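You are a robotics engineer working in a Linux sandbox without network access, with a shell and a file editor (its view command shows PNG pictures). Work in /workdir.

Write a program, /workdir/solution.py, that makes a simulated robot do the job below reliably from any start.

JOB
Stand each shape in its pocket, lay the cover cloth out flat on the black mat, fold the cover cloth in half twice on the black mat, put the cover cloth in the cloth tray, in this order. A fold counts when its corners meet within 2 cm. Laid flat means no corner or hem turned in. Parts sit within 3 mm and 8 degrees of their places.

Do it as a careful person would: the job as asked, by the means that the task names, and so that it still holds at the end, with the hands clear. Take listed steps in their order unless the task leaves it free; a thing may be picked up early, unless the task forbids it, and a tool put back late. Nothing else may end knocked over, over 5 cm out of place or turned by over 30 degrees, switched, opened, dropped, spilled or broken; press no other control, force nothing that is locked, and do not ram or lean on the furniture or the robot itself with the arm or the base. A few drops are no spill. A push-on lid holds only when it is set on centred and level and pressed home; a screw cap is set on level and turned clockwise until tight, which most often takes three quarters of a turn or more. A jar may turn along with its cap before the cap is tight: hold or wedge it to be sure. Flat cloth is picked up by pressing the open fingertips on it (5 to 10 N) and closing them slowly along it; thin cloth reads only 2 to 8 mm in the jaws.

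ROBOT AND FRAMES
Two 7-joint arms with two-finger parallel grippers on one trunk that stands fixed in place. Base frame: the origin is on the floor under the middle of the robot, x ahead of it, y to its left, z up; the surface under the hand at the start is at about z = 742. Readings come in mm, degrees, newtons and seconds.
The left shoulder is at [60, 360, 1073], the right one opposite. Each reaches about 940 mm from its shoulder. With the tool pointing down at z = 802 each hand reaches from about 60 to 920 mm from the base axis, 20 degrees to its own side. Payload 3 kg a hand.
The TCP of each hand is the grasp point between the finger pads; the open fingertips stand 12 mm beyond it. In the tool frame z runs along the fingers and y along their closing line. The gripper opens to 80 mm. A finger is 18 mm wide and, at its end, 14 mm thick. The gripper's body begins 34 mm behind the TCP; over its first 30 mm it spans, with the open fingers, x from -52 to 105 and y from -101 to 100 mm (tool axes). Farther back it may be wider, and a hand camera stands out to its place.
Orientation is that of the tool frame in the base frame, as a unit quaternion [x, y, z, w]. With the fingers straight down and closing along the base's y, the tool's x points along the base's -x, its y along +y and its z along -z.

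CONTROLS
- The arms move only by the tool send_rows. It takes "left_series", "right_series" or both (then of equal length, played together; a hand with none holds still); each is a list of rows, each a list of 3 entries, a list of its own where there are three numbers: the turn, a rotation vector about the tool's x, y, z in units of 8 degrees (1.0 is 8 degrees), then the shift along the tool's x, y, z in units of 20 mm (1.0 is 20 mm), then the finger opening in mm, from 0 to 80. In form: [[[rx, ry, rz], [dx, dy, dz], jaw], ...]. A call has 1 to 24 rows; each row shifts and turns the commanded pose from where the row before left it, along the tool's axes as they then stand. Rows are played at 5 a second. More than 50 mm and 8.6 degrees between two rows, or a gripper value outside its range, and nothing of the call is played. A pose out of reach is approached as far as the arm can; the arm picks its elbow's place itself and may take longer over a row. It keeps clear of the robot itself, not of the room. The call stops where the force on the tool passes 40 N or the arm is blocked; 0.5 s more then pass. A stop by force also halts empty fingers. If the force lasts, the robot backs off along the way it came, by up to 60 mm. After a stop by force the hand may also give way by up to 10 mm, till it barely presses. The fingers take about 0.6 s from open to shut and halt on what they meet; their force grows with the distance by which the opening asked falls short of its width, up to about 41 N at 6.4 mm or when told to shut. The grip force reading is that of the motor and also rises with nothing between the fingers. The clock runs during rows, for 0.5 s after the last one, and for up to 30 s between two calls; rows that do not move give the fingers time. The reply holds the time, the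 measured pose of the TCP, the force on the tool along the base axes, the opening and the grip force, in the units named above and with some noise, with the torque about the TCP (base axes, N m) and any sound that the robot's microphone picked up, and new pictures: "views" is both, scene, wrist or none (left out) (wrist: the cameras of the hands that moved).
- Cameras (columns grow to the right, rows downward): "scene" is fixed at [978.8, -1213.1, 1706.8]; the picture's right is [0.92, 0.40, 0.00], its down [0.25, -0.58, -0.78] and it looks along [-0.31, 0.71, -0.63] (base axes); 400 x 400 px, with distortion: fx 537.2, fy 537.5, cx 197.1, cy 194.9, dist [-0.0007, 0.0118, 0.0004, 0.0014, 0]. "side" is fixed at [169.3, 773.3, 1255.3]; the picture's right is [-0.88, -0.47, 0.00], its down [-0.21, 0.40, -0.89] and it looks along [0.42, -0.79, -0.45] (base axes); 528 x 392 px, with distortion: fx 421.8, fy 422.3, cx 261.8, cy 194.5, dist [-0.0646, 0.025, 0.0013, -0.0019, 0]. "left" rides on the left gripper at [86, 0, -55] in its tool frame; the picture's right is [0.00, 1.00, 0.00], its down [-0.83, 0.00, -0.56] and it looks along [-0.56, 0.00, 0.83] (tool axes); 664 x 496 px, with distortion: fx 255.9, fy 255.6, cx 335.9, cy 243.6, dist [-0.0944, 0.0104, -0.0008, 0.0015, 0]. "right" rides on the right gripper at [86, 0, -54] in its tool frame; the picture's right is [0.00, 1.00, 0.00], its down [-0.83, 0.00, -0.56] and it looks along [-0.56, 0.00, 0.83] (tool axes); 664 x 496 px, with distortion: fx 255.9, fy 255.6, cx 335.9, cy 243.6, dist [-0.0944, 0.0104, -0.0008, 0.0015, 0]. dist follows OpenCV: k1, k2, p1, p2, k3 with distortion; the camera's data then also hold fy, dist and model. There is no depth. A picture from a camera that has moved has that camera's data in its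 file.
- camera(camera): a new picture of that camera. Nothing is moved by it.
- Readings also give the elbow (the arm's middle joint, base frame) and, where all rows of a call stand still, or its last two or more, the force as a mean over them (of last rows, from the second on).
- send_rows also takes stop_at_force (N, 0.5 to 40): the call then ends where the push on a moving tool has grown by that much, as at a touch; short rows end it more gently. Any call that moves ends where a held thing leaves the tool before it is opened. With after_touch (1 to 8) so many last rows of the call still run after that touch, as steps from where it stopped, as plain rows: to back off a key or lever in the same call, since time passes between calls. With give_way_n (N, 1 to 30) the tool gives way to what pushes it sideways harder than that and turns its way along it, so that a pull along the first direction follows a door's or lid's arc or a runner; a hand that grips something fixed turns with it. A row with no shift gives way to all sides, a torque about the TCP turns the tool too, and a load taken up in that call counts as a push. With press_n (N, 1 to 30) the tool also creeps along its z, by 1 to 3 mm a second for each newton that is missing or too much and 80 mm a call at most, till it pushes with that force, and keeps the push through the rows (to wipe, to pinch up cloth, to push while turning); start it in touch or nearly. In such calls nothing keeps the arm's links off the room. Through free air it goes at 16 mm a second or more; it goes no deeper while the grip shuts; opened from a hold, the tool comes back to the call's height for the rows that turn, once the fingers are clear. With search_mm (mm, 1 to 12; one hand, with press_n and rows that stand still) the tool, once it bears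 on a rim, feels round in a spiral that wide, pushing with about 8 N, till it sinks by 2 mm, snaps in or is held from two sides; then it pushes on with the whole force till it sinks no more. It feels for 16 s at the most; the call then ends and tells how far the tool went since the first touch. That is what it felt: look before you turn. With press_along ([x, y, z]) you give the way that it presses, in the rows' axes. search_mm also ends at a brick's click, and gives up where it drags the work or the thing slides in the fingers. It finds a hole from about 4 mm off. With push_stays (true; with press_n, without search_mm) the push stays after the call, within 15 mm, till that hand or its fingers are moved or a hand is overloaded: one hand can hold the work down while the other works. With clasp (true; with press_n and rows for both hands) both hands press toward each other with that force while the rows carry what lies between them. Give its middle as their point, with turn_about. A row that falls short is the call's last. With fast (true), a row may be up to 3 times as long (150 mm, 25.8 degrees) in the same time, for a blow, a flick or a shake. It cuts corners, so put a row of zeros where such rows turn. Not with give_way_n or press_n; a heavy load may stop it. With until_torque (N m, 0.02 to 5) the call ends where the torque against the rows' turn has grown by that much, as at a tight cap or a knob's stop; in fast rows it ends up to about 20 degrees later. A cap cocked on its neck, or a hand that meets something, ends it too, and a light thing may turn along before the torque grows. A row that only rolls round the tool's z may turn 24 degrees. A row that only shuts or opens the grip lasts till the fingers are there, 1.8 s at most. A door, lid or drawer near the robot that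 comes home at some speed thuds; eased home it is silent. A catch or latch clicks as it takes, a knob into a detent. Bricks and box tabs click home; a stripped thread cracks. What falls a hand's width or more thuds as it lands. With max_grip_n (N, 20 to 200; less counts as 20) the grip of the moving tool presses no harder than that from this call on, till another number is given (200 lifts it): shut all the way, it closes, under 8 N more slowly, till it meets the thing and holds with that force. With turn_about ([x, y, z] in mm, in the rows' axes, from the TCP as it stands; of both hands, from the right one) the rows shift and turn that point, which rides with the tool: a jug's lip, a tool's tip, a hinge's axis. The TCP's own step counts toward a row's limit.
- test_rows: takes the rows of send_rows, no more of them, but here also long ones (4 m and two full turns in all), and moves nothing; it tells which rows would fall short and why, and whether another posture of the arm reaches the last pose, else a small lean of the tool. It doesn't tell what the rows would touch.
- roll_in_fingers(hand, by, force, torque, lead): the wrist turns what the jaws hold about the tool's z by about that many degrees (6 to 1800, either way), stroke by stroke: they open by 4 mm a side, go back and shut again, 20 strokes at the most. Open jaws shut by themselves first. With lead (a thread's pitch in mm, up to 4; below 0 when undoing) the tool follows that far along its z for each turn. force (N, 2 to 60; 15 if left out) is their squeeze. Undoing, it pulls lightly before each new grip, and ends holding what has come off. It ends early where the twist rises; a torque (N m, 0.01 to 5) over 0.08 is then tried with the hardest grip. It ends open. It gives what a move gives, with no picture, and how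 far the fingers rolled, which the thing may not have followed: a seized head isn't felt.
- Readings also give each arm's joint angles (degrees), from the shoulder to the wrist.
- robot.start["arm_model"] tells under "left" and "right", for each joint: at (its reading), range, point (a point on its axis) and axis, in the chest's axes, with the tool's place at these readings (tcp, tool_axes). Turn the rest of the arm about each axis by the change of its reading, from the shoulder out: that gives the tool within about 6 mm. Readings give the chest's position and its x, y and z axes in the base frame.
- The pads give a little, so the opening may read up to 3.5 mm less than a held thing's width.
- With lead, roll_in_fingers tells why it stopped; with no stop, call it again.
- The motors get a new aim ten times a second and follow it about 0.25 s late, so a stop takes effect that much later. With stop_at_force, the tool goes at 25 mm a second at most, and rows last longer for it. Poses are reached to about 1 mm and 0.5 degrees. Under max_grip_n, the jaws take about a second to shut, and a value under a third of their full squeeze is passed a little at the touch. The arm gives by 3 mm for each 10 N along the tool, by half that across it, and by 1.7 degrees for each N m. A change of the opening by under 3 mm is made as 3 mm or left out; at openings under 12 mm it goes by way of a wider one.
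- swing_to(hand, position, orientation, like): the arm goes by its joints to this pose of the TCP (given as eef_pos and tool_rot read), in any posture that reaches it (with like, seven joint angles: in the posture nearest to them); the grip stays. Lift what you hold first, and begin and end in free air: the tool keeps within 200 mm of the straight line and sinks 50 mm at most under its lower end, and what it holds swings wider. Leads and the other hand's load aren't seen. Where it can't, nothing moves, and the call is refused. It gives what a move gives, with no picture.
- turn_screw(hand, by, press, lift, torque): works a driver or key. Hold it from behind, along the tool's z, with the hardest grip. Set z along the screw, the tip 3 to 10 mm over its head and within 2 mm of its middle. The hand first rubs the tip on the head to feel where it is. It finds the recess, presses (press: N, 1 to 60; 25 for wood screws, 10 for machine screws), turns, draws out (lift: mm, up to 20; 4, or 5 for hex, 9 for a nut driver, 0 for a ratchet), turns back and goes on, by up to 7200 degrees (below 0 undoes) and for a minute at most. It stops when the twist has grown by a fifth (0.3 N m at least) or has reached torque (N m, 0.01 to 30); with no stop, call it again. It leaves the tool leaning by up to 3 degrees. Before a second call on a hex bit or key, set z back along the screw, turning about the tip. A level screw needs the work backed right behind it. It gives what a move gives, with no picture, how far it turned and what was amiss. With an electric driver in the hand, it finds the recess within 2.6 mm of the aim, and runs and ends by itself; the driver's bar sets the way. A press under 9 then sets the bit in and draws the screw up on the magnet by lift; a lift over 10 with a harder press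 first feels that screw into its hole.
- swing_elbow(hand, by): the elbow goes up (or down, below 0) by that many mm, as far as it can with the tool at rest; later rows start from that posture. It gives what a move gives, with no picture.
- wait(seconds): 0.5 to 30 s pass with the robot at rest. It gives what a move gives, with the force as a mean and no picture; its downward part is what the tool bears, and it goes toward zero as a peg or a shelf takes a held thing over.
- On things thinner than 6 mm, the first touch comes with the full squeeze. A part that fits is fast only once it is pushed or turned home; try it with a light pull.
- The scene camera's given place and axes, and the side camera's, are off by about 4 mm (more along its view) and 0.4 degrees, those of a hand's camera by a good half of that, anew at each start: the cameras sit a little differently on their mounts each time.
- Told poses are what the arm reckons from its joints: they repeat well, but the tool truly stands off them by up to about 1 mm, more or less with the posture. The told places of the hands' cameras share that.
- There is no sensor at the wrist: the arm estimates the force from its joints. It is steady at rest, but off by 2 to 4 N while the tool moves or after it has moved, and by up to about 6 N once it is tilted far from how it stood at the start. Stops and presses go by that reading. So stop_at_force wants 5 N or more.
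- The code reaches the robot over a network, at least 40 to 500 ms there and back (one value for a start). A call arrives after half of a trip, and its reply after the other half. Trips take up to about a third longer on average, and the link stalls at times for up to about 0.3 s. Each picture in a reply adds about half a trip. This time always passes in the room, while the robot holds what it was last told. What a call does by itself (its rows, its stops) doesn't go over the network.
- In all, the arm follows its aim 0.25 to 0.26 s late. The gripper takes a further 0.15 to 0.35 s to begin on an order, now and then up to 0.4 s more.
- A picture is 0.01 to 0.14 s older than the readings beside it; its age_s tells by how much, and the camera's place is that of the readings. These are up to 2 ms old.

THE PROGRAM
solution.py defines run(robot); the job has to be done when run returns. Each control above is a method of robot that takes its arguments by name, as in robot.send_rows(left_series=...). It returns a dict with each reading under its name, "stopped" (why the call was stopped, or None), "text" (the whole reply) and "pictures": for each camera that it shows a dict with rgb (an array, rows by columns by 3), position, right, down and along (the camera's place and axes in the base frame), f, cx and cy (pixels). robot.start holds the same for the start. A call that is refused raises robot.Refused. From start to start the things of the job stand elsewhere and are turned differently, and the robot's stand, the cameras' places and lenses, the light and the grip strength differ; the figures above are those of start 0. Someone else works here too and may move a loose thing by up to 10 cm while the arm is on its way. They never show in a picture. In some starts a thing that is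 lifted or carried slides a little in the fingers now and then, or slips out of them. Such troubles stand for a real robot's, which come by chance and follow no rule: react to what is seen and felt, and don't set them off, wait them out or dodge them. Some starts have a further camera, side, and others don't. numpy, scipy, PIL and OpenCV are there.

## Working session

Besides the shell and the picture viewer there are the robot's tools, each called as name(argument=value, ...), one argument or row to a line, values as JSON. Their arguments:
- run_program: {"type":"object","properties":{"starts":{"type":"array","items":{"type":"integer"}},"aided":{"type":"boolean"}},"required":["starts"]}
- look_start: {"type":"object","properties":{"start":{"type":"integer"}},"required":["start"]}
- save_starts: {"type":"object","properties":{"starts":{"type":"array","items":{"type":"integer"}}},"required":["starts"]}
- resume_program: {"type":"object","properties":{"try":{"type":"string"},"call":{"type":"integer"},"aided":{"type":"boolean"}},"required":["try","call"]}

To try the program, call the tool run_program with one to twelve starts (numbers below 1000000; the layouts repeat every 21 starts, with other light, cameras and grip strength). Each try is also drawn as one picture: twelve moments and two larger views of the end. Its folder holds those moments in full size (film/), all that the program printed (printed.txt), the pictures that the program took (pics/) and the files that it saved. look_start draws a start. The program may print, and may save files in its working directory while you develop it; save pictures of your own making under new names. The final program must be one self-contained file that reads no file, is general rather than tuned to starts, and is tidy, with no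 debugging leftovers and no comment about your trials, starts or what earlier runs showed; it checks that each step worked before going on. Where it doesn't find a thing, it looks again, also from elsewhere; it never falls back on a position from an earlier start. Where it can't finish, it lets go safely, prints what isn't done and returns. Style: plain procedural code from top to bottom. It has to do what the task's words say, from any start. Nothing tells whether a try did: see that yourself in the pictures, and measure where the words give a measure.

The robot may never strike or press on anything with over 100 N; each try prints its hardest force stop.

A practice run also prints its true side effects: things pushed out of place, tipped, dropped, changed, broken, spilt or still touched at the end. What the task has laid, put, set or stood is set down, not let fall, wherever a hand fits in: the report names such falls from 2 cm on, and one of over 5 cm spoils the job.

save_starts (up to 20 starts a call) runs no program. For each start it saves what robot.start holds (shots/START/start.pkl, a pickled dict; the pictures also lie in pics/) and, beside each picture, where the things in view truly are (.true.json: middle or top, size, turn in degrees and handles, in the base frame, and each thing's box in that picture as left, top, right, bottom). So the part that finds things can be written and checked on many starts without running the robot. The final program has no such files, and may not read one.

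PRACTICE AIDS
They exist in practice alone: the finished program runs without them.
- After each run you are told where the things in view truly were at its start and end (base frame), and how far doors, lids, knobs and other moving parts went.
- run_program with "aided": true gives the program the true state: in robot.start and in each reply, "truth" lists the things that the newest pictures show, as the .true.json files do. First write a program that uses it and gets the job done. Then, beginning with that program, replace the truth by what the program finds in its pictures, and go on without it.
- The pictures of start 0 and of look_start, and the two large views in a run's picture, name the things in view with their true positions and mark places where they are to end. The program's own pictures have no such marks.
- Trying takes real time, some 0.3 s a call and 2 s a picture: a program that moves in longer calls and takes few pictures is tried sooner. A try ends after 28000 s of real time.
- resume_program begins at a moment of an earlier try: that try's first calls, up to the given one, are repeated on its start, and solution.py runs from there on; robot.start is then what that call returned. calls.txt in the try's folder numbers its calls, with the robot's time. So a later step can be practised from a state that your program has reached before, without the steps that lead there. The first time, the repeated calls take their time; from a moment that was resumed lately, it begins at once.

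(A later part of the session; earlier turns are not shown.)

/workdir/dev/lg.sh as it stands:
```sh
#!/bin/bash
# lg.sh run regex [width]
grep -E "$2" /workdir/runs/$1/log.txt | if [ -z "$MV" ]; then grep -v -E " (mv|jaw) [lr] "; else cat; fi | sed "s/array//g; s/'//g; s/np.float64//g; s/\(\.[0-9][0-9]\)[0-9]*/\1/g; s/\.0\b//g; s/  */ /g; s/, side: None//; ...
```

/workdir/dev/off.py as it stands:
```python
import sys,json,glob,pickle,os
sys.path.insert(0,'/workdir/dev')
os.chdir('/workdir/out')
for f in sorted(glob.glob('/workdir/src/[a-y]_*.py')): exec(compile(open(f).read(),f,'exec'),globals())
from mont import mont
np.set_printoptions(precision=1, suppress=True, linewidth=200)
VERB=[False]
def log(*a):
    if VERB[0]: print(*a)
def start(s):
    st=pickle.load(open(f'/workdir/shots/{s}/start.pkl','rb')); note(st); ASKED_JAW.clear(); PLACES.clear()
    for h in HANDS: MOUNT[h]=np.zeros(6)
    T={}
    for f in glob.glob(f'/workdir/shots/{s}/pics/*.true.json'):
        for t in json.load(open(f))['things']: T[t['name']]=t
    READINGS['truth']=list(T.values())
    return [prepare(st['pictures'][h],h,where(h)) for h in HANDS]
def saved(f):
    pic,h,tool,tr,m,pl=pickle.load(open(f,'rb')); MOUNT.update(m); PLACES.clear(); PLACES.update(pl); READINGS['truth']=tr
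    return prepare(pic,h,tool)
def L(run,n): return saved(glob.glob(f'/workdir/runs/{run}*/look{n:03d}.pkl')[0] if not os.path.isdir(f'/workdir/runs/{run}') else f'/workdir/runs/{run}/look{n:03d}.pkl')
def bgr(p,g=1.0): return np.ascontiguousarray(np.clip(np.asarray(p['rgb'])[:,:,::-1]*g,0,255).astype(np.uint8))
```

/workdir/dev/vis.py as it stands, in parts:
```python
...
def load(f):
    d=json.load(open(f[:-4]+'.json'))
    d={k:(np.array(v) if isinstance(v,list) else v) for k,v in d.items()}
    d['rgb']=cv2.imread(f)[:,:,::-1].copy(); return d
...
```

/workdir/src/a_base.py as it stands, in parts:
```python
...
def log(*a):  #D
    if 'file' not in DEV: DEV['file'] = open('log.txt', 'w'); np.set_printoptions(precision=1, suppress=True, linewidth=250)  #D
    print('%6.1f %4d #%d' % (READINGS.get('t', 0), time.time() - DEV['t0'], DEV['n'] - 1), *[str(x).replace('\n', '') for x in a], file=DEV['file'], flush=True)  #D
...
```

```bash
cd /workdir; sed -n 331,642p src/b_shapes.py
```

```text
    """A grip is a closing heading on the shape, the side (90 or -90) that the camera faces, and a tilt."""
    closing, facing, tilt = grip
    spot = placed(grip_span(name, closing)[1], place)
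    return tilted_pose(spot, foot + SHAPES[name]["height"] - GRIP_DEPTH, place[2] + closing + facing, tilt, jaw)


def hand_merit(name, target, width):
    """Mostly the room that the fingers have, less for a wrist turned far, a tilt or an arm folded tight."""
    twist = abs(target[3] - easy_yaw("left", target))
    spare = spare_reach("left", shifted(target, z=CARRY_Z))
    if twist > 145 or not 5 < spare < 507:
        return -np.inf
    obstacles = obstacles_for(name)
    if gap_between(obstacles[0], target[:2] + CIRCLE) < 0:
        del obstacles[0]
    parts = [rectangle(10, 8) + [0, side * (width / 2 + 8)] for side in (-1, 1)]
    if target[4:6] @ toward(target[3]) > 5:
        parts.append(rectangle(45, 60) - [75, 0])
    room = min([gap_between(placed(part, target[[0, 1, 3]]), outline) for part in parts for outline in obstacles] + [12])
    return room - twist / 60 - norm(target[4:6]) / 4 - max(0, spare - 482) / 2


def grip_merit(name, place, grip):
    return hand_merit(name, grip_pose(name, place, TABLE_Z, grip), grip_span(name, grip[0])[0])


def like_grips(name, grip):
    """The grips that hold the shape just as the given one does."""
    return [(grip[0] + turn, *grip[1:]) for turn in range(0, 360, SHAPES[name]["period"])]


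def plan_transfer(name, goal=None):
    """The merit of the best way to move a standing shape, with its grips at the start and at the goal."""
    plans = []
    for like in itertools.product(SHAPES[name]["grips"], (90, -90), (0, 25)):
        first, take = max((grip_merit(name, PLACES[name]["place"], grip), grip) for grip in like_grips(name, like))
        second, leave = first, None
        if goal is not None and like[2] == 0:
            second, leave = max((grip_merit(name, goal, grip), grip) for grip in like_grips(name, like))
        elif like[2] and spare_reach("left", pose(PLACES[name]["place"], CARRY_Z)) < 482:
            continue
        plans.append((min(first, second + 3) + 0.2 * (first + second), take, leave))
    return max(plans, key=lambda plan: plan[0])


def holds_shape(name, grip):
    return -5 < opening("left") - grip_span(name, grip[0])[0] < 3


def look_closely(robot, name, target):
    """Reads a shape's place anew from above the given pose. Tells whether it still rests as it was thought to."""
    before = PLACES[name]
    travel(robot, "left", shifted(target, z=CARRY_Z, jaw=target[6]))
    shape = find_shape(look(robot, "left"), name)
    log('CLOSE', name, shape, true_shape(name))  #D
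    if not shape:
        raise Trouble(f"the {name} is not where it was seen")
    period = SHAPES[name]["period"] if shape["side"] is None else 180
    shape["place"][2] = before["place"][2] + wrap(shape["place"][2] - before["place"][2], period)
    PLACES[name] = shape
    return norm(shape["place"] - before["place"]) < 15 and all(shape[key] == before[key] for key in ("side", "seated"))


def close_at(robot, target):
    go(robot, {"left": shifted(target, z=815, jaw=target[6])})
    go(robot, {"left": target}, step=10, stop_at_force=12)
    hold_still(robot, ["left"], [0])
    if opening("left") < 12:
        raise Trouble("the fingers closed on nothing")


def let_go(robot):
    hold_still(robot, ["left"], [min(opening("left") + 8, 80)] * 2)
    go(robot, {"left": shifted(where("left"), z=CARRY_Z)})


def set_down(robot, name, target):
    """Lowers the held shape till it meets the table, lets go, and sees how it rests there."""
    travel(robot, "left", shifted(target, z=CARRY_Z))
    go(robot, {"left": shifted(target, up=28)}, step=25)
    move(robot, {"left": shifted(target, up=-10)}, step=5, stop_at_force=8)
    let_go(robot)
    look_closely(robot, name, pose(target, CARRY_Z, target[3]))


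def seat_shape(robot, name, grip):
    """Carries the held shape to its pocket and lowers it to the pocket's floor, feeling for the way in if need be."""
    travel(robot, "left", shifted(grip_pose(name, pocket_place(name, PLACES["board"]), POCKET_FLOOR, grip), z=CARRY_Z))
    if not holds_shape(name, grip):
        raise Trouble(f"the {name} is not rightly in the fingers")
    target = grip_pose(name, pocket_place(name, track_board(look(robot, "left"))), POCKET_FLOOR, grip)
    over_rim = shifted(target, up=BOARD_TOP - POCKET_FLOOR + 16)
    go(robot, {"left": [shifted(target, z=CARRY_Z - 5), over_rim]})
    move(robot, {"left": [shifted(over_rim, up=-4), shifted(target, up=-4)]}, step=5, stop_at_force=7)
    log('SEAT', name, (where('left') - target)[:6], true_shape(name))  #D
    if where("left")[2] > target[2] + 3:
        hold_still(robot, ["left"], [0] * 3, press_n=8, search_mm=4)
        log('SEARCHED', name, (where('left') - target)[:6])  #D
    if where("left")[2] > target[2] + 9:
        raise Trouble(f"the {name} does not go into its pocket")


def centre_shape(robot, name, grip):
    """Checks from above that a shape stands in its pocket, and sets it right if it stands askew there."""
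    for _ in range(2):
        picture = look(robot, "left")
        pocket = pocket_place(name, track_board(picture))
        shape = find_shape(picture, name)
        if not (shape and shape["seated"]):
            raise Trouble(f"the {name} is not seen in its pocket")
        PLACES[name] = shape
        miss = shape["place"] - pocket
        miss[2] = 0 if is_round(name) else wrap(miss[2], SHAPES[name]["period"])
        log('CENTRE', name, miss, '%.2f' % shape['misfit'], 'true', true_miss(name))  #D
        if norm(miss[:2]) < 1.8 and abs(miss[2]) < 4.5:
            break
        close_at(robot, grip_pose(name, pocket + miss, POCKET_FLOOR, grip))
        target = grip_pose(name, pocket, POCKET_FLOOR, grip)
        move(robot, {"left": [shifted(where("left"), up=2), shifted(target, up=2), target]}, stop_at_force=10)
        let_go(robot)
    CENTRED.add(name)


def transfer_shape(robot, name, keep_out=()):
    """Moves a standing shape into its pocket; or aside, if it stands in the given areas or too near the shoulder."""
    merit, take, leave = plan_transfer(name, None if keep_out else pocket_place(name, PLACES["board"]))
    log('TRANSFER', name, merit, take, leave)  #D
    if merit == -np.inf:
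        raise Trouble(f"the {name} is out of reach")
    jaw = grip_span(name, take[0])[0] + float(np.clip(grip_merit(name, PLACES[name]["place"], take) + 3, 8, 14))
    if not look_closely(robot, name, grip_pose(name, PLACES[name]["place"], TABLE_Z, take, jaw)):
        return
    CENTRED.discard(name)
    start = grip_pose(name, PLACES[name]["place"], PLACES[name]["foot"], take)
    close_at(robot, start)
    if leave:
        try:
            seat_shape(robot, name, leave)
            let_go(robot)
            centre_shape(robot, name, leave)
            return
        except Trouble:
            if ASKED_JAW["left"] > 0 or opening("left") < 12:
                raise
    spot = free_spot(name, keep_out=keep_out)
    yaw = np.clip(start[3], easy_yaw("left", spot) - 110, easy_yaw("left", spot) + 110)
    set_down(robot, name, tilted_pose(spot, TABLE_Z + SHAPES[name]["height"] - GRIP_DEPTH, yaw, take[2]))
    if leave:
        raise Trouble(f"the {name} had to be put down again")


def fallen_grip(name, turn, tilt):
    """A grip on a fallen shape: across the end that is to be its top if the camera is down, else in the middle."""
    shape = PLACES[name]
    length, width, height = np.ptp(body(name, shape["side"]), axis=0)
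    yaw = shape["place"][2] + turn
    spot = shape["place"][:2] - toward(yaw) * (length / 2 - GRIP_DEPTH) * (tilt < 0)
    return tilted_pose(spot, shape["foot"] + max(height / 2, 17 + abs(tilt) / 10), yaw, tilt, (length if turn % 180 else width) + 14)


def raise_shape(robot, name, keep_out=()):
    """Tips a fallen shape upright. Without room for that, or if it is only in the way, it is laid down elsewhere."""
    options = [(turn, tilt) for turn in (0, 90, 180, 270) for tilt in (0, 25)] + ([] if keep_out else [(0, -20), (180, -20)])
    grips = [fallen_grip(name, *option) for option in options]
    merits = [hand_merit(name, grip, grip[6] - 14) + 12 * (tilt < 0) for grip, (_, tilt) in zip(grips, options)]
    turn, tilt = options[int(np.argmax(merits))]
    log('RAISE', name, turn, tilt, np.array(merits))  #D
    if max(merits) == -np.inf:
        raise Trouble(f"the {name} is out of reach")
    if not look_closely(robot, name, fallen_grip(name, turn, tilt)):
        return
    start = fallen_grip(name, turn, tilt)
    close_at(robot, start)
    spot = free_spot(name, 40 if keep_out else 110, keep_out)
    if tilt < 0:
        set_down(robot, name, tilted_pose(spot, TABLE_Z + SHAPES[name]["height"] - GRIP_DEPTH, -70, 57))
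    else:
        set_down(robot, name, tilted_pose(spot, start[2] - PLACES[name]["foot"] + TABLE_Z, -(turn % 180), tilt))


def pocket_distance(name, board):
    return norm(pocket_place(name, board)[:2] - shoulder("left")[:2])


def seated_grip(name, boards):
    """The merit of the best grip on a shape in its pocket, for all these places of the board, and that grip."""
    likes = itertools.product(SHAPES[name]["grips"], (90, -90), [0])
    return max((min(grip_merit(name, pocket_place(name, board), grip) for board in boards), grip)
               for like in likes for grip in like_grips(name, like))


def hover_over_pocket(robot, name, grip):
    target = grip_pose(name, pocket_place(name, PLACES["board"]), POCKET_FLOOR, grip)
    travel(robot, "left", shifted(target, z=CARRY_Z, jaw=grip_span(name, grip[0])[0] + 9))


def drag_board(robot, goal):
    """Slides the board to a place, holding it by a shape that already stands in it."""
    board = PLACES["board"]
    goal = np.append(goal[:2], board[2] + wrap(goal[2] - board[2]))
    way = heading(goal - board)
    handles = []
    for name in seated_shapes():
        ahead, aside = placed(pocket_place(name, board)[:2] - board[:2], (0, 0, -way))
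        merit, grip = seated_grip(name, (board, (board + goal) / 2, goal))
        slack = 30 - ahead / 5 if is_round(name) else 5 * (name in ("oval", "hexagon"))
        handles.append((merit - abs(aside) / 15 - slack, name, grip))
    merit, name, grip = max(handles, default=(-np.inf, None, None))
    log('DRAG', board, goal, merit, name, grip)  #D
    if merit == -np.inf:
        raise Trouble("the board cannot be got hold of")
    hover_over_pocket(robot, name, grip)
    start = grip_pose(name, pocket_place(name, track_board(look(robot, "left"))), POCKET_FLOOR, grip)
    close_at(robot, shifted(start, z=BOARD_TOP + 21))
    CENTRED.discard(name)
    end = grip_pose(name, pocket_place(name, goal), POCKET_FLOOR, grip)
    move(robot, {"left": shifted(end, z=where("left")[2])}, step=8, stop_at_force=20)
    PLACES["board"] = goal + (where("left") - end)[[0, 1, 3]]
    let_go(robot)
    board, share = locate_board(look(robot, "left"))
    log('BOARD dragged', board, share, truth('shape board').get('centre'), truth('shape board').get('yaw'))  #D
    if share < 0.45 or norm((board - PLACES["board"])[:2]) > 40:
        PLACES["board unsure"] = True
        raise Trouble("the board is not where it was dragged")
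    PLACES["board"] = board
    centre_shape(robot, name, grip)


def mat_overlap(outline):
    return max(0.0, 8 - gap_between(outline, mat_outline()))


def bring_board_nearer(robot, names):
    """One step toward having these shapes' pockets within reach: clears the board's way, or drags it."""
    board = PLACES["board"]
    plans = []
    for shift in itertools.product(range(-260, 1, 10), range(-60, 51, 10), (-15, 0, 15)):
        goal = board + shift
        if max(pocket_distance(name, goal) for name in names) < UPRIGHT_REACH - 15:
            swept = hull(np.vstack([placed(BOARD, board), placed(BOARD, goal)]))
            in_way = [name for name in loose_shapes() if gap_between(footprint(name), swept) < 14]
            cost = norm(shift) + abs(shift[2]) + 30 * len(in_way)
            plans.append((cost + 10 * (mat_overlap(swept) + mat_overlap(placed(BOARD, goal))), shift, in_way, swept))
    if not plans:
        raise Trouble("the board is out of reach")
    _, shift, in_way, swept = min(plans, key=lambda plan: plan[0])
    standing = [name for name in in_way if PLACES[name]["side"] is None]
    if standing:
        transfer_shape(robot, max(standing, key=lambda name: plan_transfer(name)[0]), [swept])
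    elif in_way:
        raise_shape(robot, in_way[0], [swept])
    else:
        drag_board(robot, board + shift)


def settle_board(robot):
    """Leaves the board close to where it belongs, and as far off the mat as that allows."""
    home = PLACES["board home"]
    shifts = itertools.product(range(-36, 37, 6), range(-36, 37, 6), range(-18, 19, 6))
    goal = min((home + shift for shift in shifts if norm(shift[:2]) <= 37),
               key=lambda place: mat_overlap(placed(BOARD, place)) + norm(place - home) / 8)
    for leeway in (12, 15, 20, np.inf):
        board = PLACES["board"]
        if (norm((board - home)[:2]) < 44 and abs(wrap(board[2] - home[2])) < 24
                and mat_overlap(placed(BOARD, board)) < mat_overlap(placed(BOARD, goal)) + leeway):
            return
        drag_board(robot, goal)
    raise Trouble("the board is not back in its place")


def next_shape_step(robot):
    """Does the most pressing thing for the shapes in sight. Tells whether there was anything to do."""
    board = PLACES["board"]
    fallen = [name for name in loose_shapes() if PLACES[name]["side"] is not None]
    on_board = [name for name in fallen if gap_between(footprint(name), placed(BOARD, board)) < 0]
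    waiting = [name for name in SHAPES if PLACES[name] and name not in fallen + list(CENTRED & set(seated_shapes()))]
    near = [name for name in waiting if pocket_distance(name, board) < UPRIGHT_REACH]
    unchecked = [name for name in near if PLACES[name]["seated"]]
    if on_board:
        raise_shape(robot, on_board[0], [placed(BOARD, board)])
    elif unchecked:
        _, grip = seated_grip(unchecked[0], [board])
        hover_over_pocket(robot, unchecked[0], grip)
        centre_shape(robot, unchecked[0], grip)
    elif near:
        merits = [plan_transfer(name, pocket_place(name, board))[0] - SHAPES[name]["height"] / 4 for name in near]
        transfer_shape(robot, near[int(np.argmax(merits))])
    elif fallen:
        raise_shape(robot, fallen[0])
    elif waiting:
        bring_board_nearer(robot, waiting)
    return bool(fallen or waiting)


def stand_shapes(robot):
    """Goes on until a fresh survey shows every shape in its pocket."""
    for _ in range(16):
        try:
            survey(robot)
            if len(CENTRED & set(seated_shapes())) == len(SHAPES):
                settle_board(robot)
                return
            for _ in range(20):
                if not next_shape_step(robot):
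                    break
        except Trouble as trouble:
            print("Looking again:", trouble)
            log('TROUBLE', trouble)  #D
            if ASKED_JAW.get("left") == 0 and opening("left") > 12:
                move(robot, {"left": shifted(where("left"), z=TABLE_Z)}, step=10, stop_at_force=8)
                let_go(robot)
    raise Trouble("not all shapes are in their pockets with the board in its place")
```

```bash
cd /workdir; ls runs/046_start5/*.pkl | tail -12; dev/lg.sh 046_start5 "VIEW|PINCHED|SWING|INTRAY|FLAT" 230 | tail -14; cat dev/v3.py; dev/v3.py "046_start5:n>160" 2>/dev/null || python3 dev/v3.py "046_start5:n>160"
```

```text
runs/046_start5/look126.pkl
runs/046_start5/look128.pkl
runs/046_start5/look129.pkl
runs/046_start5/look143.pkl
runs/046_start5/look144.pkl
runs/046_start5/look146.pkl
runs/046_start5/look147.pkl
runs/046_start5/look162.pkl
runs/046_start5/look163.pkl
runs/046_start5/look165.pkl
runs/046_start5/look166.pkl
runs/046_start5/look179.pkl
 198 416 #116 FLAT? draw [289.3 364. 308. 376.6] 6.40 [111.6 -18. ]
 220.7 443 #129 VIEW ([[430, -250, 743], [804, -256, 743], [805, 117, 743], [432, 112, 743]], 0.98, 749)
 220.7 444 #129 FLAT? draw [373.6 364.5 375.3 373.6] 6.53 [ 2.9 -2.1]
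 220.7 444 #129 FLAT? [[ 806.5 119.3] [ 433. 112.5] [ 431. -252. ] [ 806.3 -254.3]] [373.6 364.5 375.3 373.6] 6.53 989
 231.8 462 #134 PINCHED [1.8, 2] ([[449, -257, 744], [789, -256, 743], [788, 119, 743], [450, 116, 743]], 0.91, 759)
 237.2 476 #137 SWING [768.4 -69.6] [470.4 -69.6] [470.4 -69.6] 348.60 ([[621, -256, 756], [639, -252, 757], [638, 118, 763], [603, 111, 768]], 0.1, 947)
 248 503 #147 VIEW ([[636, -261, 743], [641, -258, 747], [641, 116, 743], [636, 112, 743]], 0.5, 756)
 248 503 #147 FLAT? 1 [[ 647.2 119.5] [ 456.1 112.4] [ 459. -256.9] [ 642.6 -261.6]] [191.3 369.4 183.6 381.2] 8.15
 261.8 535 #152 PINCHED [2.5, 2] ([[637, -246, 743], [646, -237, 745], [640, 96, 743], [631, 101, 743]], 0.46, 763)
 267.2 557 #155 SWING [540.4 78.4] [ 540.4 -219.6] [ 540.4 -219.6] 154.32 ([[595, -91, 743], [618, -103, 757], [625, -50, 753], [594, -46, 743]], 0.07, 940)
 282.7 599 #166 VIEW ([[587, -57, 743], [630, -63, 743], [627, -58, 743], [566, -37, 775]], 0.28, 775)
 282.7 600 #166 FLAT? 2 [[ 629.1 -44.7] [ 433.5 -45.9] [ 450.9 -246.8] [ 639.2 -245.4]] [195.6 201.6 188.3 201. ] 16.87
 296.4 624 #171 PINCHED [1.8] ([[587, -61, 743], [629, -67, 743], [629, -69, 744], [575, -35, 766]], 0.27, 774)
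 313 678 #179 INTRAY ([[603, -363, 741], [674, -449, 745], [675, -433, 754], [594, -345, 762]], 0.28, 781)
# v3.py RUN n1,n2,... [cols] : raw looks, enlarged
import sys; A=sys.argv[1:]; sys.argv=sys.argv[:1]
exec(open('/workdir/dev/off.py').read())
ims=[]
for spec in A[0].split(';'):
  r,ns=spec.split(':')
  looks=sorted(int(f.split('look')[1][:-4]) for f in glob.glob('/workdir/runs/'+r+'/look*.pkl'))
  for n in looks:
    p=saved('/workdir/runs/'+r+'/look%03d.pkl'%n); z=p['tool'][2]
    if not eval(ns): continue
    im=bgr(p,1.5)[40:400,152:512].copy(); cv2.putText(im,r+' #%d %s'%(n,p['hand']),(5,14),0,0.45,(0,0,255),1); ims.append(im)
mont(ims,int(A[1]) if len(A)>1 else 4,'m1.png')
```

View /workdir/out/m1.png

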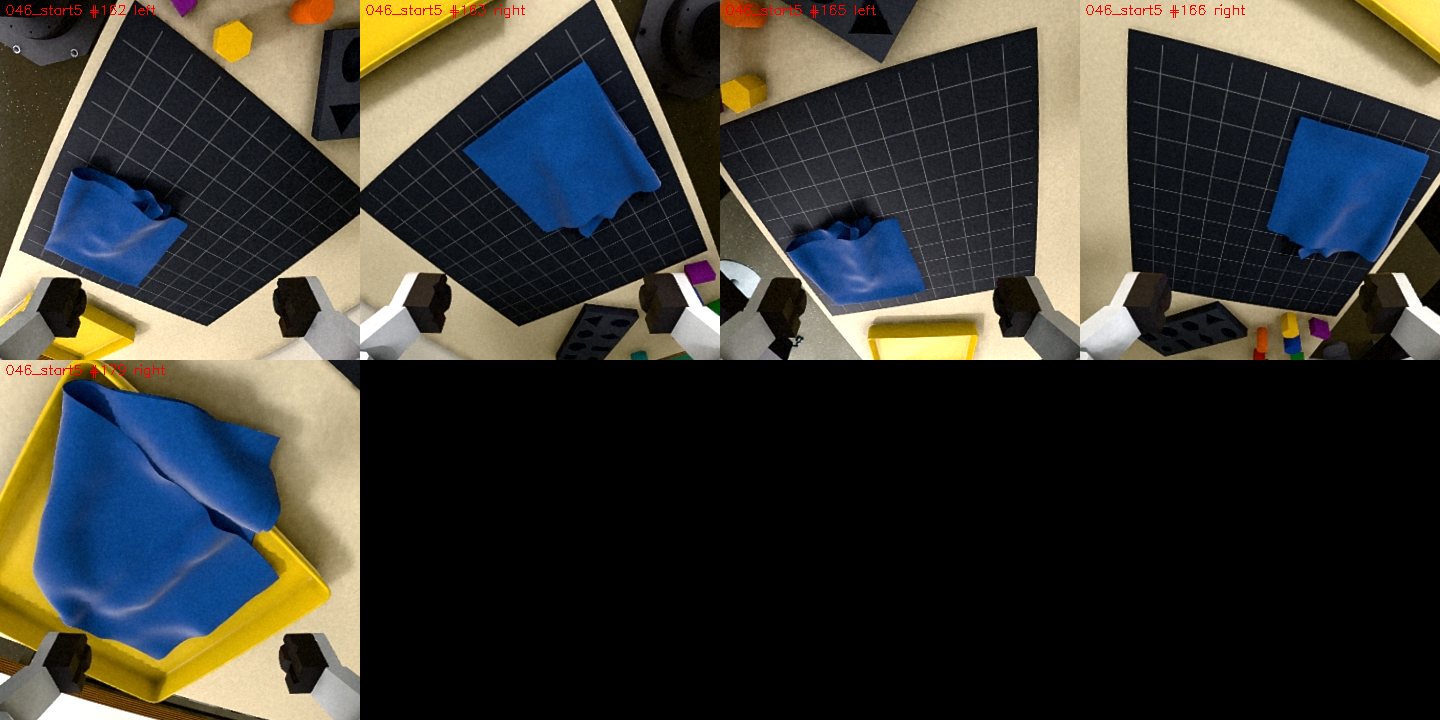

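```bash
cd /workdir; ls runs | tail -70 | tr '\n' ' '; echo; MV=1 dev/lg.sh 046_start5 "#(148|149|15[0-7]) " 200 | cut -c1-170 | head -30; ls -t dev/e1*.py | head; grep -l "55" dev/e*.py
```

```text
003_start2 004_start2 004_start4 004_start5 005_start5 006_start5 007_start5 008_start5 009_start5 010_start5 011_start5 012_start5 013_start5 014_start5 015_start5 016_start5 017_start5 018_start5 019_start5 020_start5 021_start5 022_start5 023_start5 024_start5 025_start5 026_start5 027_start5 028_start5 029_start5 030_start5 031_start0 031_start1 031_start10 031_start16 032_start26 032_start31 033_start5 034_start12 034_start2 034_start3 034_start8 035_start12 036_start12 036_start2 036_start3 036_start8 037_start12 038_start12 039_start12 039_start2 039_start3 039_start8 040_start3 041_start3 042_start3 043_start3 044_start10 044_start12 044_start2 044_start5 045_start16 045_start2 045_start3 045_start5 046_start13 046_start16 046_start2 046_start5 
 252.5 507 #148 mv l [474, -72, 880, 0, 16, 0, 55] err [-1. 0.4 0.5 -0. -0.1 -0.1] F [-0.1, -0.6, 0.5] w 55.4 0.1 q [54, 21, -7, 124, -21, 26, 66] 
 252.5 507 #148 mv r [629, -71, 880, 180, -16, 0, 55] err [ 0.6 -0.3 0.3 0.1 -0.1 -0.3] F [1, 0.1, 2.5] w 54.5 0 q [-4, 42, 36, 92, -18, 67, -144] 
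 254.2 510 #149 mv l [474, -72, 759, 0, 16, 0, 55] err [ 1.1 -0.4 -0.2 -0.1 -0.1 -0.1] F [0.8, -0.4, 0.3] w 55.4 0 q [56, 38, -10, 120, -24, 13, 72] 
 254.2 510 #149 mv r [629, -71, 759, 180, -16, 0, 55] err [ 0.2 0.6 0.1 -0. 0. 0.2] F [-1.1, -0.1, 4] w 54.5 0 q [0, 55, 31, 90, -23, 57, -143] 
 255.8 514 #150 jaw l [55, 55, 55, 55, 55] [475.9, -73.7, 757.2] F [0.1, -0.3, 9.4] w 54.5 0 
 255.8 514 #150 jaw r [55, 55, 55, 55, 55] [629, -70.5, 758.7] F [-1, -0.2, 8.4] w 54.5 0.1 
 260.3 529 #151 closing None
 261.8 535 #152 jaw l [0] [475.8, -73.4, 757.1] F [-0.5, -2.1, 6] w 2.5 40.9 
 261.8 535 #152 jaw r [0] [629.1, -70.4, 758.6] F [-2.2, -1, 7.1] w 2 41.1 
 261.8 535 #152 PINCHED [2.5, 2] ([[637, -246, 743], [646, -237, 745], [640, 96, 743], [631, 101, 743]], 0.46, 763)
 263.5 544 #153 mv l [475, -72, 850, 0, 16, 0, 0] err [-0.7 0.6 -3.5 0.2 -0.1 0. ] F [0.4, -1.5, -0.3] w 2.5 41.5 q [55, 26, -8, 124, -22, 22, 68] 
 263.5 544 #153 mv r [630, -72, 850, 180, -16, 0, 0] err [-1. 0.1 -3. 0.2 -0.1 0.2] F [-0.8, -0.7, 3.8] w 2 40.8 q [-4, 46, 35, 93, -19, 64, -144] 
 265.1 551 #154 mv l [463, -69, 937, 0, 16, 0, 0] err [ 0. 0.3 -0.1 0.2 -0.1 0. ] F [1, -0.3, -0.5] w 2.5 40.6 q [54, 13, -6, 126, -20, 32, 64] 
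 265.1 551 #154 mv r [618, -69, 937, 180, -16, 0, 0] err [ 0.5 -0.3 0.2 -0.3 -0.2 0.2] F [-1.1, -1.2, 1.6] w 2 40.8 q [-6, 37, 39, 93, -15, 72, -144] 
 267.2 557 #155 SWING [540.4 78.4] [ 540.4 -219.6] [ 540.4 -219.6] 154.32 ([[595, -91, 743], [618, -103, 757], [625, -50, 753], [594, -46, 743]], 0.07, 940)
 269.9 574 #156 mv l [463, -220, 766, 0, 16, 0, 0] err [ 0.2 1.1 1.1 -0.3 0.1 0.3] F [2.1, 0.3, 1.3] w 2.5 40.7 q [60, 50, -4, 93, -21, 31, 75] 
 269.9 574 #156 mv r [618, -220, 766, 180, -16, 0, 0] err [1.4 0.6 1.9 0. 0.2 0.1] F [-1.9, 1.1, 3.5] w 2 40.5 q [-16, 45, 30, 106, -24, 52, -152] 
 271.1 580 #157 jaw l [32] [462.5, -219.1, 765.7] F [0.1, -0.2, -0.6] w 31.7 0.1 
 271.1 580 #157 jaw r [32] [619.1, -220.2, 766.9] F [0, -0.8, 2.8] w 31.9 0 
dev/e17.py
dev/e16.py
dev/e15.py
dev/e12.py
dev/e11.py
dev/e14.py
dev/e13.py
dev/e10.py
dev/e1.py
dev/e16.py
dev/e17.py
dev/e6.py
```

```bash
cd /workdir; cat dev/e16.py | head -50; for r in 025 026 027 028 029 030; do echo == $r; f=runs/${r}_start5/log.txt; [ -f $f ] || f=runs/${r}_start5/printed.txt; grep -i -E "pinch|corners|\[\[" $f | sed 's/  */ /g' | cut -c1-190 | head -8; done; python3 - <<'E'
import json,glob
f=glob.glob('/workdir/shots/5/pics/*scene.true.json')+glob.glob('/workdir/shots/5/*scene.true.json')
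d=json.load(open(f[0]))
for t in (d if isinstance(d,list) else d.get('things')):
    if 'cloth' in t['name']: print(t)
E
```

```text
def fold1(robot, K, mat, off):
    a = (K[0] + K[3]) / 2; b = (K[1] + K[2]) / 2; u = unit(b - a); h = heading(u)
    a = a + off * toward(h + 90); b = b + off * toward(h + 90)
    glide(robot, {'left': P(a, 900, h), 'right': P(b, 900, h + 180)})
    pinch(robot, {'left': (a + 10 * u, h, (0, 0), (0, 0)), 'right': (b - 10 * u, h + 180, (0, 0), (0, 0))})
    gap = np.linalg.norm(at('left')[:2] - at('right')[:2]) + 2
    def both(x, z, lean=0): return {k: P((x, mat[1] + SIDE[k] * gap / 2), z, -90 * SIDE[k], (lean, 0)) for k in HANDS}
    def go(ws, **kw): glide(robot, {k: [both(*w)[k] for w in ws] for k in HANDS}, **kw)
    xe = mat[0] - 160
    go([(mat[0], 850), (xe + 150, 942)], step=20)
    note(robot.wait(seconds=1.5))
    go([(xe + 298, 942), (xe + 125, 860), (xe, 766)], step=49.5)
    jaws(robot, HANDS, [30])
    glide(robot, {k: [shifted(at(k), (-35, 0), dz=6), shifted(at(k), (-45, 0), z=900)] for k in HANDS}, step=20)
def fold2(robot, K, w):
    hem = (K[0] + K[1]) / 2; y = K[:, 1].mean()
    LL, LR = (20, 0), (-2, 0)
    glide(robot, {'right': P((660, y), 900, 180, LR)})
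    snap(robot, 'right')
    glide(robot, {'left': P((450, y), 900, 0, LL)})
    pinch(robot, {'left': ((hem[0] - 168, y), 0, LL, (0, 0)), 'right': ((hem[0] - 14, y), 180, LR, (0, 0))}, w=w, n=4)
    snap(robot, 'right'); cl('pinched')
    gap = at('right')[0] - at('left')[0]
    def both(y, z): return {'left': P((460, y), z, 0, LL), 'right': P((460 + gap, y), z, 180, LR)}
    def go(ws, **kw): glide(robot, {k: [both(*w)[k] for w in ws] for k in HANDS}, **kw)
    ye = -220
    go([(y, 850), (ye + 150, 962 - w / 2)], step=20)
    note(robot.wait(seconds=1.5))
    snap(robot, 'right'); cl('hang')
    go([(ye + 298, 962 - w / 2), (ye + 125, 860), (ye, 767)], step=49.5)
    snap(robot, 'right'); cl('down')
    jaws(robot, HANDS, [30])
    glide(robot, {k: [shifted(at(k), (0, -38), dz=8), shifted(at(k), (0, -45), z=850)] for k in HANDS}, step=20)
    snap(robot, 'right')
def run(robot):
    note(robot.start)
    K = np.array(cl('once')['own_corners'])[:, :2].astype(float)
    fold2(robot, K, 55)
    overview(robot, 560, -120, 880)
== 025
 155.3 CLOTH start [[425, 93, 743], [450, -268, 765], [817, -259, 743], [798, 116, 743]] 0.99 765.0 {} out [[450, -268, 765], [817, -259, 743], [798, 116, 743], [425, 93, 743]]
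 170.2 CLOTH hang [[619, 120, 752], [598, -240, 755], [609, -251, 755], [632, 116, 753]] 0.06 939.0 {} out [[598, -240, 755], [622, -258, 860], [632, 116, 753], [614, 119, 828]]
 175.5 CLOTH down [[634, 120, 744], [635, -254, 743], [638, -257, 743], [640, 117, 745]] 0.49 768.0 {} out [[470, -258, 768], [638, -257, 743], [640, 117, 745], [471, 117, 768]]
 182.3 CLOTH view [[634, 120, 744], [635, -254, 743], [638, -257, 743], [640, 117, 745]] 0.5 758.0 {} out [[454, -258, 755], [638, -257, 743], [640, 117, 745], [459, 119, 757]]
== 026
 182.4 CLOTH start [[634, 120, 744], [635, -254, 743], [638, -257, 743], [640, 117, 745]] 0.5 758.0 {} out [[454, -258, 755], [638, -257, 743], [640, 117, 745], [459, 119, 757]]
 200.6 CLOTH pinched [[632, 96, 745], [640, -221, 743], [642, -223, 743], [638, 87, 747]] 0.43 775.0 {} out [[455, -227, 747], [642, -223, 743], [632, 96, 745], [451, 80, 757]]
 204.7 CLOTH hang [[754, -49, 743], [751, -72, 764], [749, -82, 761], [773, -49, 769]] 0.07 945.0 {} out [[758, -94, 883], [773, -49, 769], [588, -29, 744], [575, -67, 759]]
 208.5 CLOTH down [[765, -22, 743], [769, 2, 764], [770, 1, 762], [789, 43, 768]] 0.06 946.0 {} out [[765, -22, 743], [789, 43, 768], [611, 57, 868], [593, 26, 761]]
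 217.6 CLOTH view [[749, -19, 743], [746, -4, 744], [749, -8, 744], [778, 42, 743]] 0.18 804.0 {} out [[620, -60, 775], [778, -34, 743], [792, 57, 750], [572, 36, 743]]
== 027
 155.3 CLOTH start [[425, 93, 743], [450, -268, 765], [817, -259, 743], [798, 116, 743]] 0.99 765.0 {} out [[450, -268, 765], [817, -259, 743], [798, 116, 743], [425, 93, 743]]
 189.6 CLOTH once [[653, 118, 744], [632, -255, 743], [636, -247, 743], [624, 126, 747]] 0.51 762.0 {} out [[632, -255, 743], [653, 118, 744], [465, 110, 745], [468, -248, 759]]
 205.3 CLOTH pinched [[664, 88, 743], [639, -232, 743], [641, -225, 743], [635, 101, 745]] 0.45 770.0 {} out [[639, -232, 743], [664, 88, 743], [481, 100, 753], [469, -229, 743]]
 210.2 CLOTH hang [[655, -53, 769], [617, -94, 743], [620, -86, 760], [628, -38, 762]] 0.08 944.0 {} out [[473, -129, 798], [654, -60, 782], [628, -38, 762], [457, -59, 910]]
 214.2 CLOTH down [[660, -67, 743], [615, -45, 743], [630, -74, 744], [632, -53, 745]] 0.25 775.0 {} out [[455, -224, 752], [638, -219, 749], [660, -67, 743], [476, -47, 759]]
 223.8 CLOTH view [[657, -63, 744], [614, -44, 743], [629, -72, 745], [632, -51, 747]] 0.27 771.0 {} out [[462, -234, 748], [628, -234, 767], [657, -63, 744], [475, -46, 757]]
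== 028
 182.4 CLOTH once [[634, 120, 744], [635, -254, 743], [638, -257, 743], [640, 117, 745]] 0.5 758.0 {} out [[454, -258, 755], [638, -257, 743], [640, 117, 745], [459, 119, 757]]
 212.7 CLOTH pinched [[635, 102, 745], [637, -238, 743], [639, -239, 743], [639, 98, 745]] 0.46 763.0 {} out [[451, -242, 743], [639, -239, 743], [639, 98, 745], [452, 98, 752]]
 217.6 CLOTH hang [[630, -52, 747], [625, -62, 749], [625, -72, 748], [627, -44, 749]] 0.05 933.0 {} out [[449, -102, 744], [630, -81, 792], [627, -44, 749], [448, -51, 743]]
 220.9 CLOTH down [[635, -51, 746], [629, -58, 743], [634, -64, 743], [632, -49, 747]] 0.25 771.0 {} out [[444, -220, 753], [633, -222, 754], [635, -51, 746], [446, -47, 744]]
 230.7 CLOTH view [[635, -51, 746], [629, -58, 743], [634, -64, 743], [633, -49, 747]] 0.27 758.0 {} out [[444, -233, 757], [633, -234, 758], [635, -51, 746], [447, -46, 744]]
== 029
 230.8 CLOTH twice [[635, -51, 746], [629, -58, 743], [634, -64, 743], [633, -49, 747]] 0.27 758.0 {} out [[444, -233, 757], [633, -234, 758], [635, -51, 746], [447, -46, 744]]
 245.0 CLOTH pinched [[627, -41, 747], [623, -48, 744], [628, -54, 744], [624, -43, 748]] 0.23 773.0 {} out [[462, -234, 756], [625, -217, 756], [627, -41, 747], [440, -50, 748]]
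 246.9 CLOTH low [[628, -49, 747], [623, -55, 744], [628, -61, 744], [626, -55, 749]] 0.21 814.0 {} out [[453, -218, 786], [621, -210, 807], [628, -49, 747], [440, -58, 747]]
 252.6 CLOTH hang [[704, -270, 743], [697, -278, 743], [702, -283, 747], [698, -285, 762]] 0.07 932.0 {} out [[695, -310, 781], [704, -270, 743], [552, -239, 746], [526, -284, 821]]
 256.2 CLOTH mid [[689, -347, 744], [682, -353, 742], [687, -355, 746], [692, -362, 766]] 0.2 837.0 {} out [[657, -495, 827], [689, -347, 744], [511, -319, 753], [488, -467, 814]]
 258.2 CLOTH down [[684, -404, 751], [678, -406, 747], [683, -410, 747], [686, -425, 751]] 0.24 783.0 {} out [[636, -583, 772], [684, -404, 751], [498, -379, 745], [476, -556, 764]]
 262.9 CLOTH end [[684, -404, 751], [678, -406, 748], [683, -410, 747], [686, -424, 752]] 0.26 763.0 {} out [[644, -593, 745], [684, -404, 751], [498, -379, 745], [472, -562, 750]]
== 030
 36.4 53 #20 SHAPE square {'place': array([537.9, 350.6, 5.3]), 'misfit': 0.5376463768924494, 'foot': 740.0, 'side': None, 'seated': False} [[538.0, 350.0, 762.0], 6.0, 0, [740.0, 785.0]]
 36.4 53 #20 SHAPE thick cylinder {'place': array([479.9, 255.7, 2.1]), 'misfit': 0.6146823562905918, 'foot': 740.0, 'side': None, 'seated': False} [[480.0, 256.0, 758.0], -84.0, 0, [740.0, 
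 36.4 53 #20 SHAPE hexagon {'place': array([514.1, 174.6, -1.1]), 'misfit': 0.855644426433578, 'foot': 740.0, 'side': None, 'seated': False} [[514.0, 175.0, 761.0], 121.0, 0, [740.0, 782.0]]
 36.4 53 #20 SHAPE triangle {'place': array([439.1, 341.3, 126.8]), 'misfit': 0.3993038463386242, 'foot': 740.0, 'side': None, 'seated': False} [[439.0, 341.2, 760.0], -114.0, 0, [740.0, 780
 36.4 53 #20 SHAPE thin cylinder {'place': array([557.2, 244.7, 8.4]), 'misfit': 0.6383398750980526, 'foot': 740.0, 'side': None, 'seated': False} [[558.0, 244.0, 765.0], 81.0, 0, [740.0, 79
 36.4 53 #20 SHAPE slab {'place': array([442.1, 177.5, 70.5]), 'misfit': 0.898222010294726, 'foot': 740.0, 'side': None, 'seated': False} [[442.0, 179.0, 758.0], -108.0, 0, [740.0, 776.0]]
 36.4 53 #20 SHAPE diamond {'place': array([512.5, 408.8, -21.1]), 'misfit': 0.7971634151392402, 'foot': 740.0, 'side': None, 'seated': False} [[512.0, 408.0, 760.0], -23.0, 0, [740.0, 780.0
 36.4 53 #20 SHAPE oval {'place': array([673.5, 460.9, 84.1]), 'misfit': 0.5490380608513642, 'foot': 740.0, 'side': None, 'seated': False} [[674.0, 461.0, 759.0], -97.0, 0, [740.0, 778.0]]
{'name': 'cover cloth', 'centre': [652.0, -38.0, 763.0], 'corners': [[541.0, -64.0, 745.0], [782.0, -93.0, 745.0], [782.0, 24.0, 748.0], [544.0, 43.0, 750.0]], 'top_z': 809.0, 'own_corners': [[544.0, 43.0, 750.0], [596.0, -104.0, 743.0], [652.0, -55.0, 793.0], [719.0, 68.0, 743.0]], 'lies_open': 0.28, 'box': [216, 173, 308, 227]}
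{'name': 'cloth tray', 'top': [572.0, -492.0, 744.0], 'size': [244.0, 244.0], 'yaw': -102.0}
{'name': 'cloth tray', 'centre': [572.0, -492.0, 757.0], 'size': [250.0, 250.0, 35.0], 'yaw': -102.0, 'tilt': 0, 'foot_top_z': [740.0, 775.0], 'box': [85, 250, 235, 376]}
```

```bash
cd /workdir; sed -n '/^def pinch/,/^def [a-z]*(/p' dev/base1.py | head -24; for r in 026 028 029; do echo == $r; sed 's/  */ /g' runs/${r}_start5/printed.txt | grep -B7 "pinched" | cut -c1-170 | head -9; done
```

```text
def pinch(robot, spots, w=40, press=8, n=4, end=0):
    """spots: hand -> (xy, yaw, lean, feed)"""
    glide(robot, {h: [P(g, 820, yaw, lean, w), P(g, 759, yaw, lean, w)] for h, (g, yaw, lean, feed) in spots.items()})
    jaws(robot, list(spots), [w] * 6, press_n=press)
    paths = {}
    for h in spots:
        paths[h] = []
        for j in np.linspace(w, 14, n + 1)[1:]:
            p = shifted(at(h), np.array(spots[h][3]) * (w - j) / (w - 14)); p[6] = j
            paths[h].append(p)
    glide(robot, paths)
    jaws(robot, list(spots), [end])
    return all(S[h + '_grip_width'] > 0.8 for h in spots)
def corner(hand, k, a, inset=24, lean=(0, 0)):
== 026
== 028
== 029
```

```bash
cd /workdir; for r in 026 028 029; do echo == $r; sed 's/  */ /g' runs/${r}_start5/log.txt | grep -B6 "pinched" | cut -c1-190 | head -6; done; grep -n "def jaws" -A6 dev/base1.py | head -12
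```

```text
== 026
 195.1 jaw l [70, 70, 70, 70, 70, 70] [463.3, -69.9, 758.2] F [-2.1, -0.8, 8.9] w 70.0 0.0 None 
 195.1 jaw r [70, 70, 70, 70, 70, 70] [620.2, -68.6, 757.3] F [-1.8, -1.9, 8.2] w 69.8 0.1 None 
 199.0 mv l [463, -70, 758, 0, 18, 0, 14] err [0.8, -0.1, 0.4, 0.2] F [0.6, -0.9, 8.8] w 14.6 0.0 wall 116
 199.0 mv r [620, -69, 757, 180, -5, 0, 14] err [-0.3, 1.0, 0.1, 0.5] F [-1.4, -0.6, 7.8] w 13.1 0.1 wall 116
 200.6 jaw l [0] [464.3, -70.1, 758.6] F [1.9, -0.9, 8.3] w 2.5 41.2 None 
 200.6 jaw r [0] [619.7, -68.1, 757.4] F [-1.1, -0.2, 7.9] w 2.9 40.8 None 
== 028
 194.9 jaw l [55, 55, 55, 55, 55, 55] [469.1, -69.5, 758.6] F [-1.3, 0.2, 8.6] w 55.1 0.0 None 
 194.9 jaw r [55, 55, 55, 55, 55, 55] [620.4, -68.4, 756.9] F [-1.5, -1.9, 6.6] w 55.1 0.0 None 
 207.1 mv l [469, -70, 759, 0, 20, 0, 14] err [0.8, 0.4, 0.1, 0.1] F [0.0, 1.0, 6.8] w 12.4 1.6 wall 77
 207.1 mv r [620, -68, 757, 180, -2, 0, 14] err [0.0, 0.7, 0.3, 0.0] F [-1.1, -0.2, 8.6] w 13.7 2.4 wall 77
 212.7 jaw l [0] [469.9, -69.3, 758.7] F [0.9, -0.2, 6.6] w 4.1 4.5 None 
 212.7 jaw r [0] [620.7, -68.5, 757.2] F [0.2, -1.0, 7.9] w 4.3 3.3 None 
== 029
 234.9 mv r [538, -234, 880, 0, 0, 0, 80] err [1.0, 2.2, 0.3, -0.0] F [-0.5, 0.2, 2.5] w 79.9 0.1 wall 175
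 234.9 mv l [560, 120, 860, -90, 0, -15, 80] err [0.4, 0.6, -0.1, -0.2] F [1.6, -0.7, 0.1] w 79.9 0.0 wall 175
 236.3 mv r [538, -216, 759, 0, 0, 3, 44] err [-0.3, -0.5, 0.0, -0.1] F [1.0, 0.1, 2.7] w 43.9 0.1 wall 178
 238.1 jaw r [44, 44, 44, 44, 44, 44] [538.3, -216.6, 756.2] F [-0.1, -0.9, 7.5] w 44.1 0.6 None 
 239.3 mv r [538, -202, 756, 0, 0, 3, 14] err [0.8, 0.2, 0.3, -0.1] F [0.9, -2.7, 6.8] w 13.0 2.9 wall 193
 245.0 jaw r [0] [538.9, -201.7, 756.6] F [1.1, -2.6, 6.9] w 5.8 8.3 None 
60:def jaws(robot, hand, seq, **kw):
61-    hands = [hand] if isinstance(hand, str) else hand
62-    r = note(robot.send_rows(**{h + '_series': [[[0, 0, 0], [0, 0, 0], float(j)] for j in seq] for h in hands}, **kw))
63-    for h in hands:
64-        AIM[h] = seq[-1]
65-        log('  jaw', h[0], seq, S[h + '_eef_pos'], 'F', S[h + '_wrist_force'], 'w', S[h + '_grip_width'], S[h + '_grip_force'], r['stopped'], r['text'].split('chest axes')[1].partition('\n')[2][:200])
66-    return r
```

```bash
cd /workdir; for r in 028 029; do echo == $r; sed 's/  */ /g' runs/${r}_start5/log.txt | grep -A9 "pinched" | grep -E " (mv|jaw) " | sed 's/err.*F/F/' | cut -c1-150 | head -8; done; grep -n "" runs/028_start5/calls.txt | tail -22 | cut -c1-160 | head -12; python3 - <<'E'
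import re,glob
# grip force / width after closing, over all cloth runs
for f in sorted(glob.glob('/workdir/runs/04[4-6]*/log.txt')):
    out=[]
    for l in open(f):
        m=re.search(r'jaw ([lr]) \[0\].* w ([\d.]+) ([\d.]+)',l)
        if m: out.append('%s/%d'%(m[2],float(m[3])))
    print(f.split('/')[3],' '.join(out[:22]))
E
```

```text
== 028
 215.5 mv l [460, -70, 934, 0, 20, 0, 0] F [-0.5, -1.0, -0.5] w 4.0 4.8 wall 122
 215.5 mv r [611, -70, 934, 180, -2, 0, 0] F [0.4, -0.6, 2.0] w 3.1 40.7 wall 122
 220.9 mv l [460, -220, 767, 0, 20, 0, 0] F [-0.1, -0.7, -0.1] w 4.1 5.4 wall 155
 220.9 mv r [611, -220, 767, 180, -2, 0, 0] F [-0.5, 0.6, 3.9] w 3.1 40.6 wall 155
 222.3 jaw l [30] [459.3, -219.9, 768.2] F [-0.3, -0.6, -0.3] w 30.1 0.0 None 
 222.3 jaw r [30] [611.9, -219.1, 768.0] F [0.0, -1.0, 1.1] w 30.1 0.0 None 
 224.3 mv l [459, -265, 850, 0, 20, 0, 30] F [-0.3, 0.3, -1.7] w 30.1 0.0 wall 171
== 029
 246.9 mv r [539, -202, 805, 0, 0, 3, 0] F [-0.1, -1.1, 1.1] w 2.5 40.8 wall 242
 251.0 mv r [618, -277, 925, -12, 0, 0, 0] F [-0.6, -0.9, 1.7] w 2.5 40.9 wall 271
 256.2 mv r [576, -472, 830, -12, 0, 0, 0] F [-0.2, -0.8, 0.5] w 2.5 40.9 wall 310
 258.2 mv r [561, -546, 768, -12, 0, 0, 0] F [-0.9, -0.5, 3.8] w 2.7 41.1 wall 329
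 259.8 jaw r [40] [560.2, -545.8, 768.1] F [-0.4, -1.5, 2.3] w 39.8 0.1 None 
107:107 182.3 s send_rows
108:108 182.4 s camera
109:109 187.9 s send_rows
110:110 188.7 s send_rows
111:111 188.8 s camera
112:112 191.5 s send_rows
113:113 193.1 s send_rows
114:114 194.9 s send_rows
115:115 207.1 s send_rows
116:116 212.7 s send_rows
117:117 212.8 s camera
118:118 215.5 s send_rows
044_start10 
044_start12 
044_start2 
044_start5 
045_start16 
045_start2 
045_start3 
045_start5 
046_start13 2.2/24 2.5/24 2.2/24 2.2/24 6.5/3 2.2/24 6.1/6 2.2/23 2.5/5 2.2/23 2.2/24 6.1/24 2.2/21 2.5/23
046_start16 2.7/20 4.3/20 2.2/19 2.2/19 2.4/19 2.2/20 2.2/20 4.9/0 4.6/4 2.2/20 1.9/20 2.4/1 5.7/3 3.0/19
046_start2 2.2/35 10.3/33 2.2/29 2.0/33 2.0/35 1.8/34 2.0/34 2.2/13 2.2/14 2.0/34 2.0/34 2.0/9 2.0/34 1.3/35
046_start5 2.3/41 2.0/40 2.0/41 2.0/41 2.0/38 2.0/41 2.0/31 2.0/40 1.8/41 2.0/40 2.5/40 2.0/41 1.8/40
```

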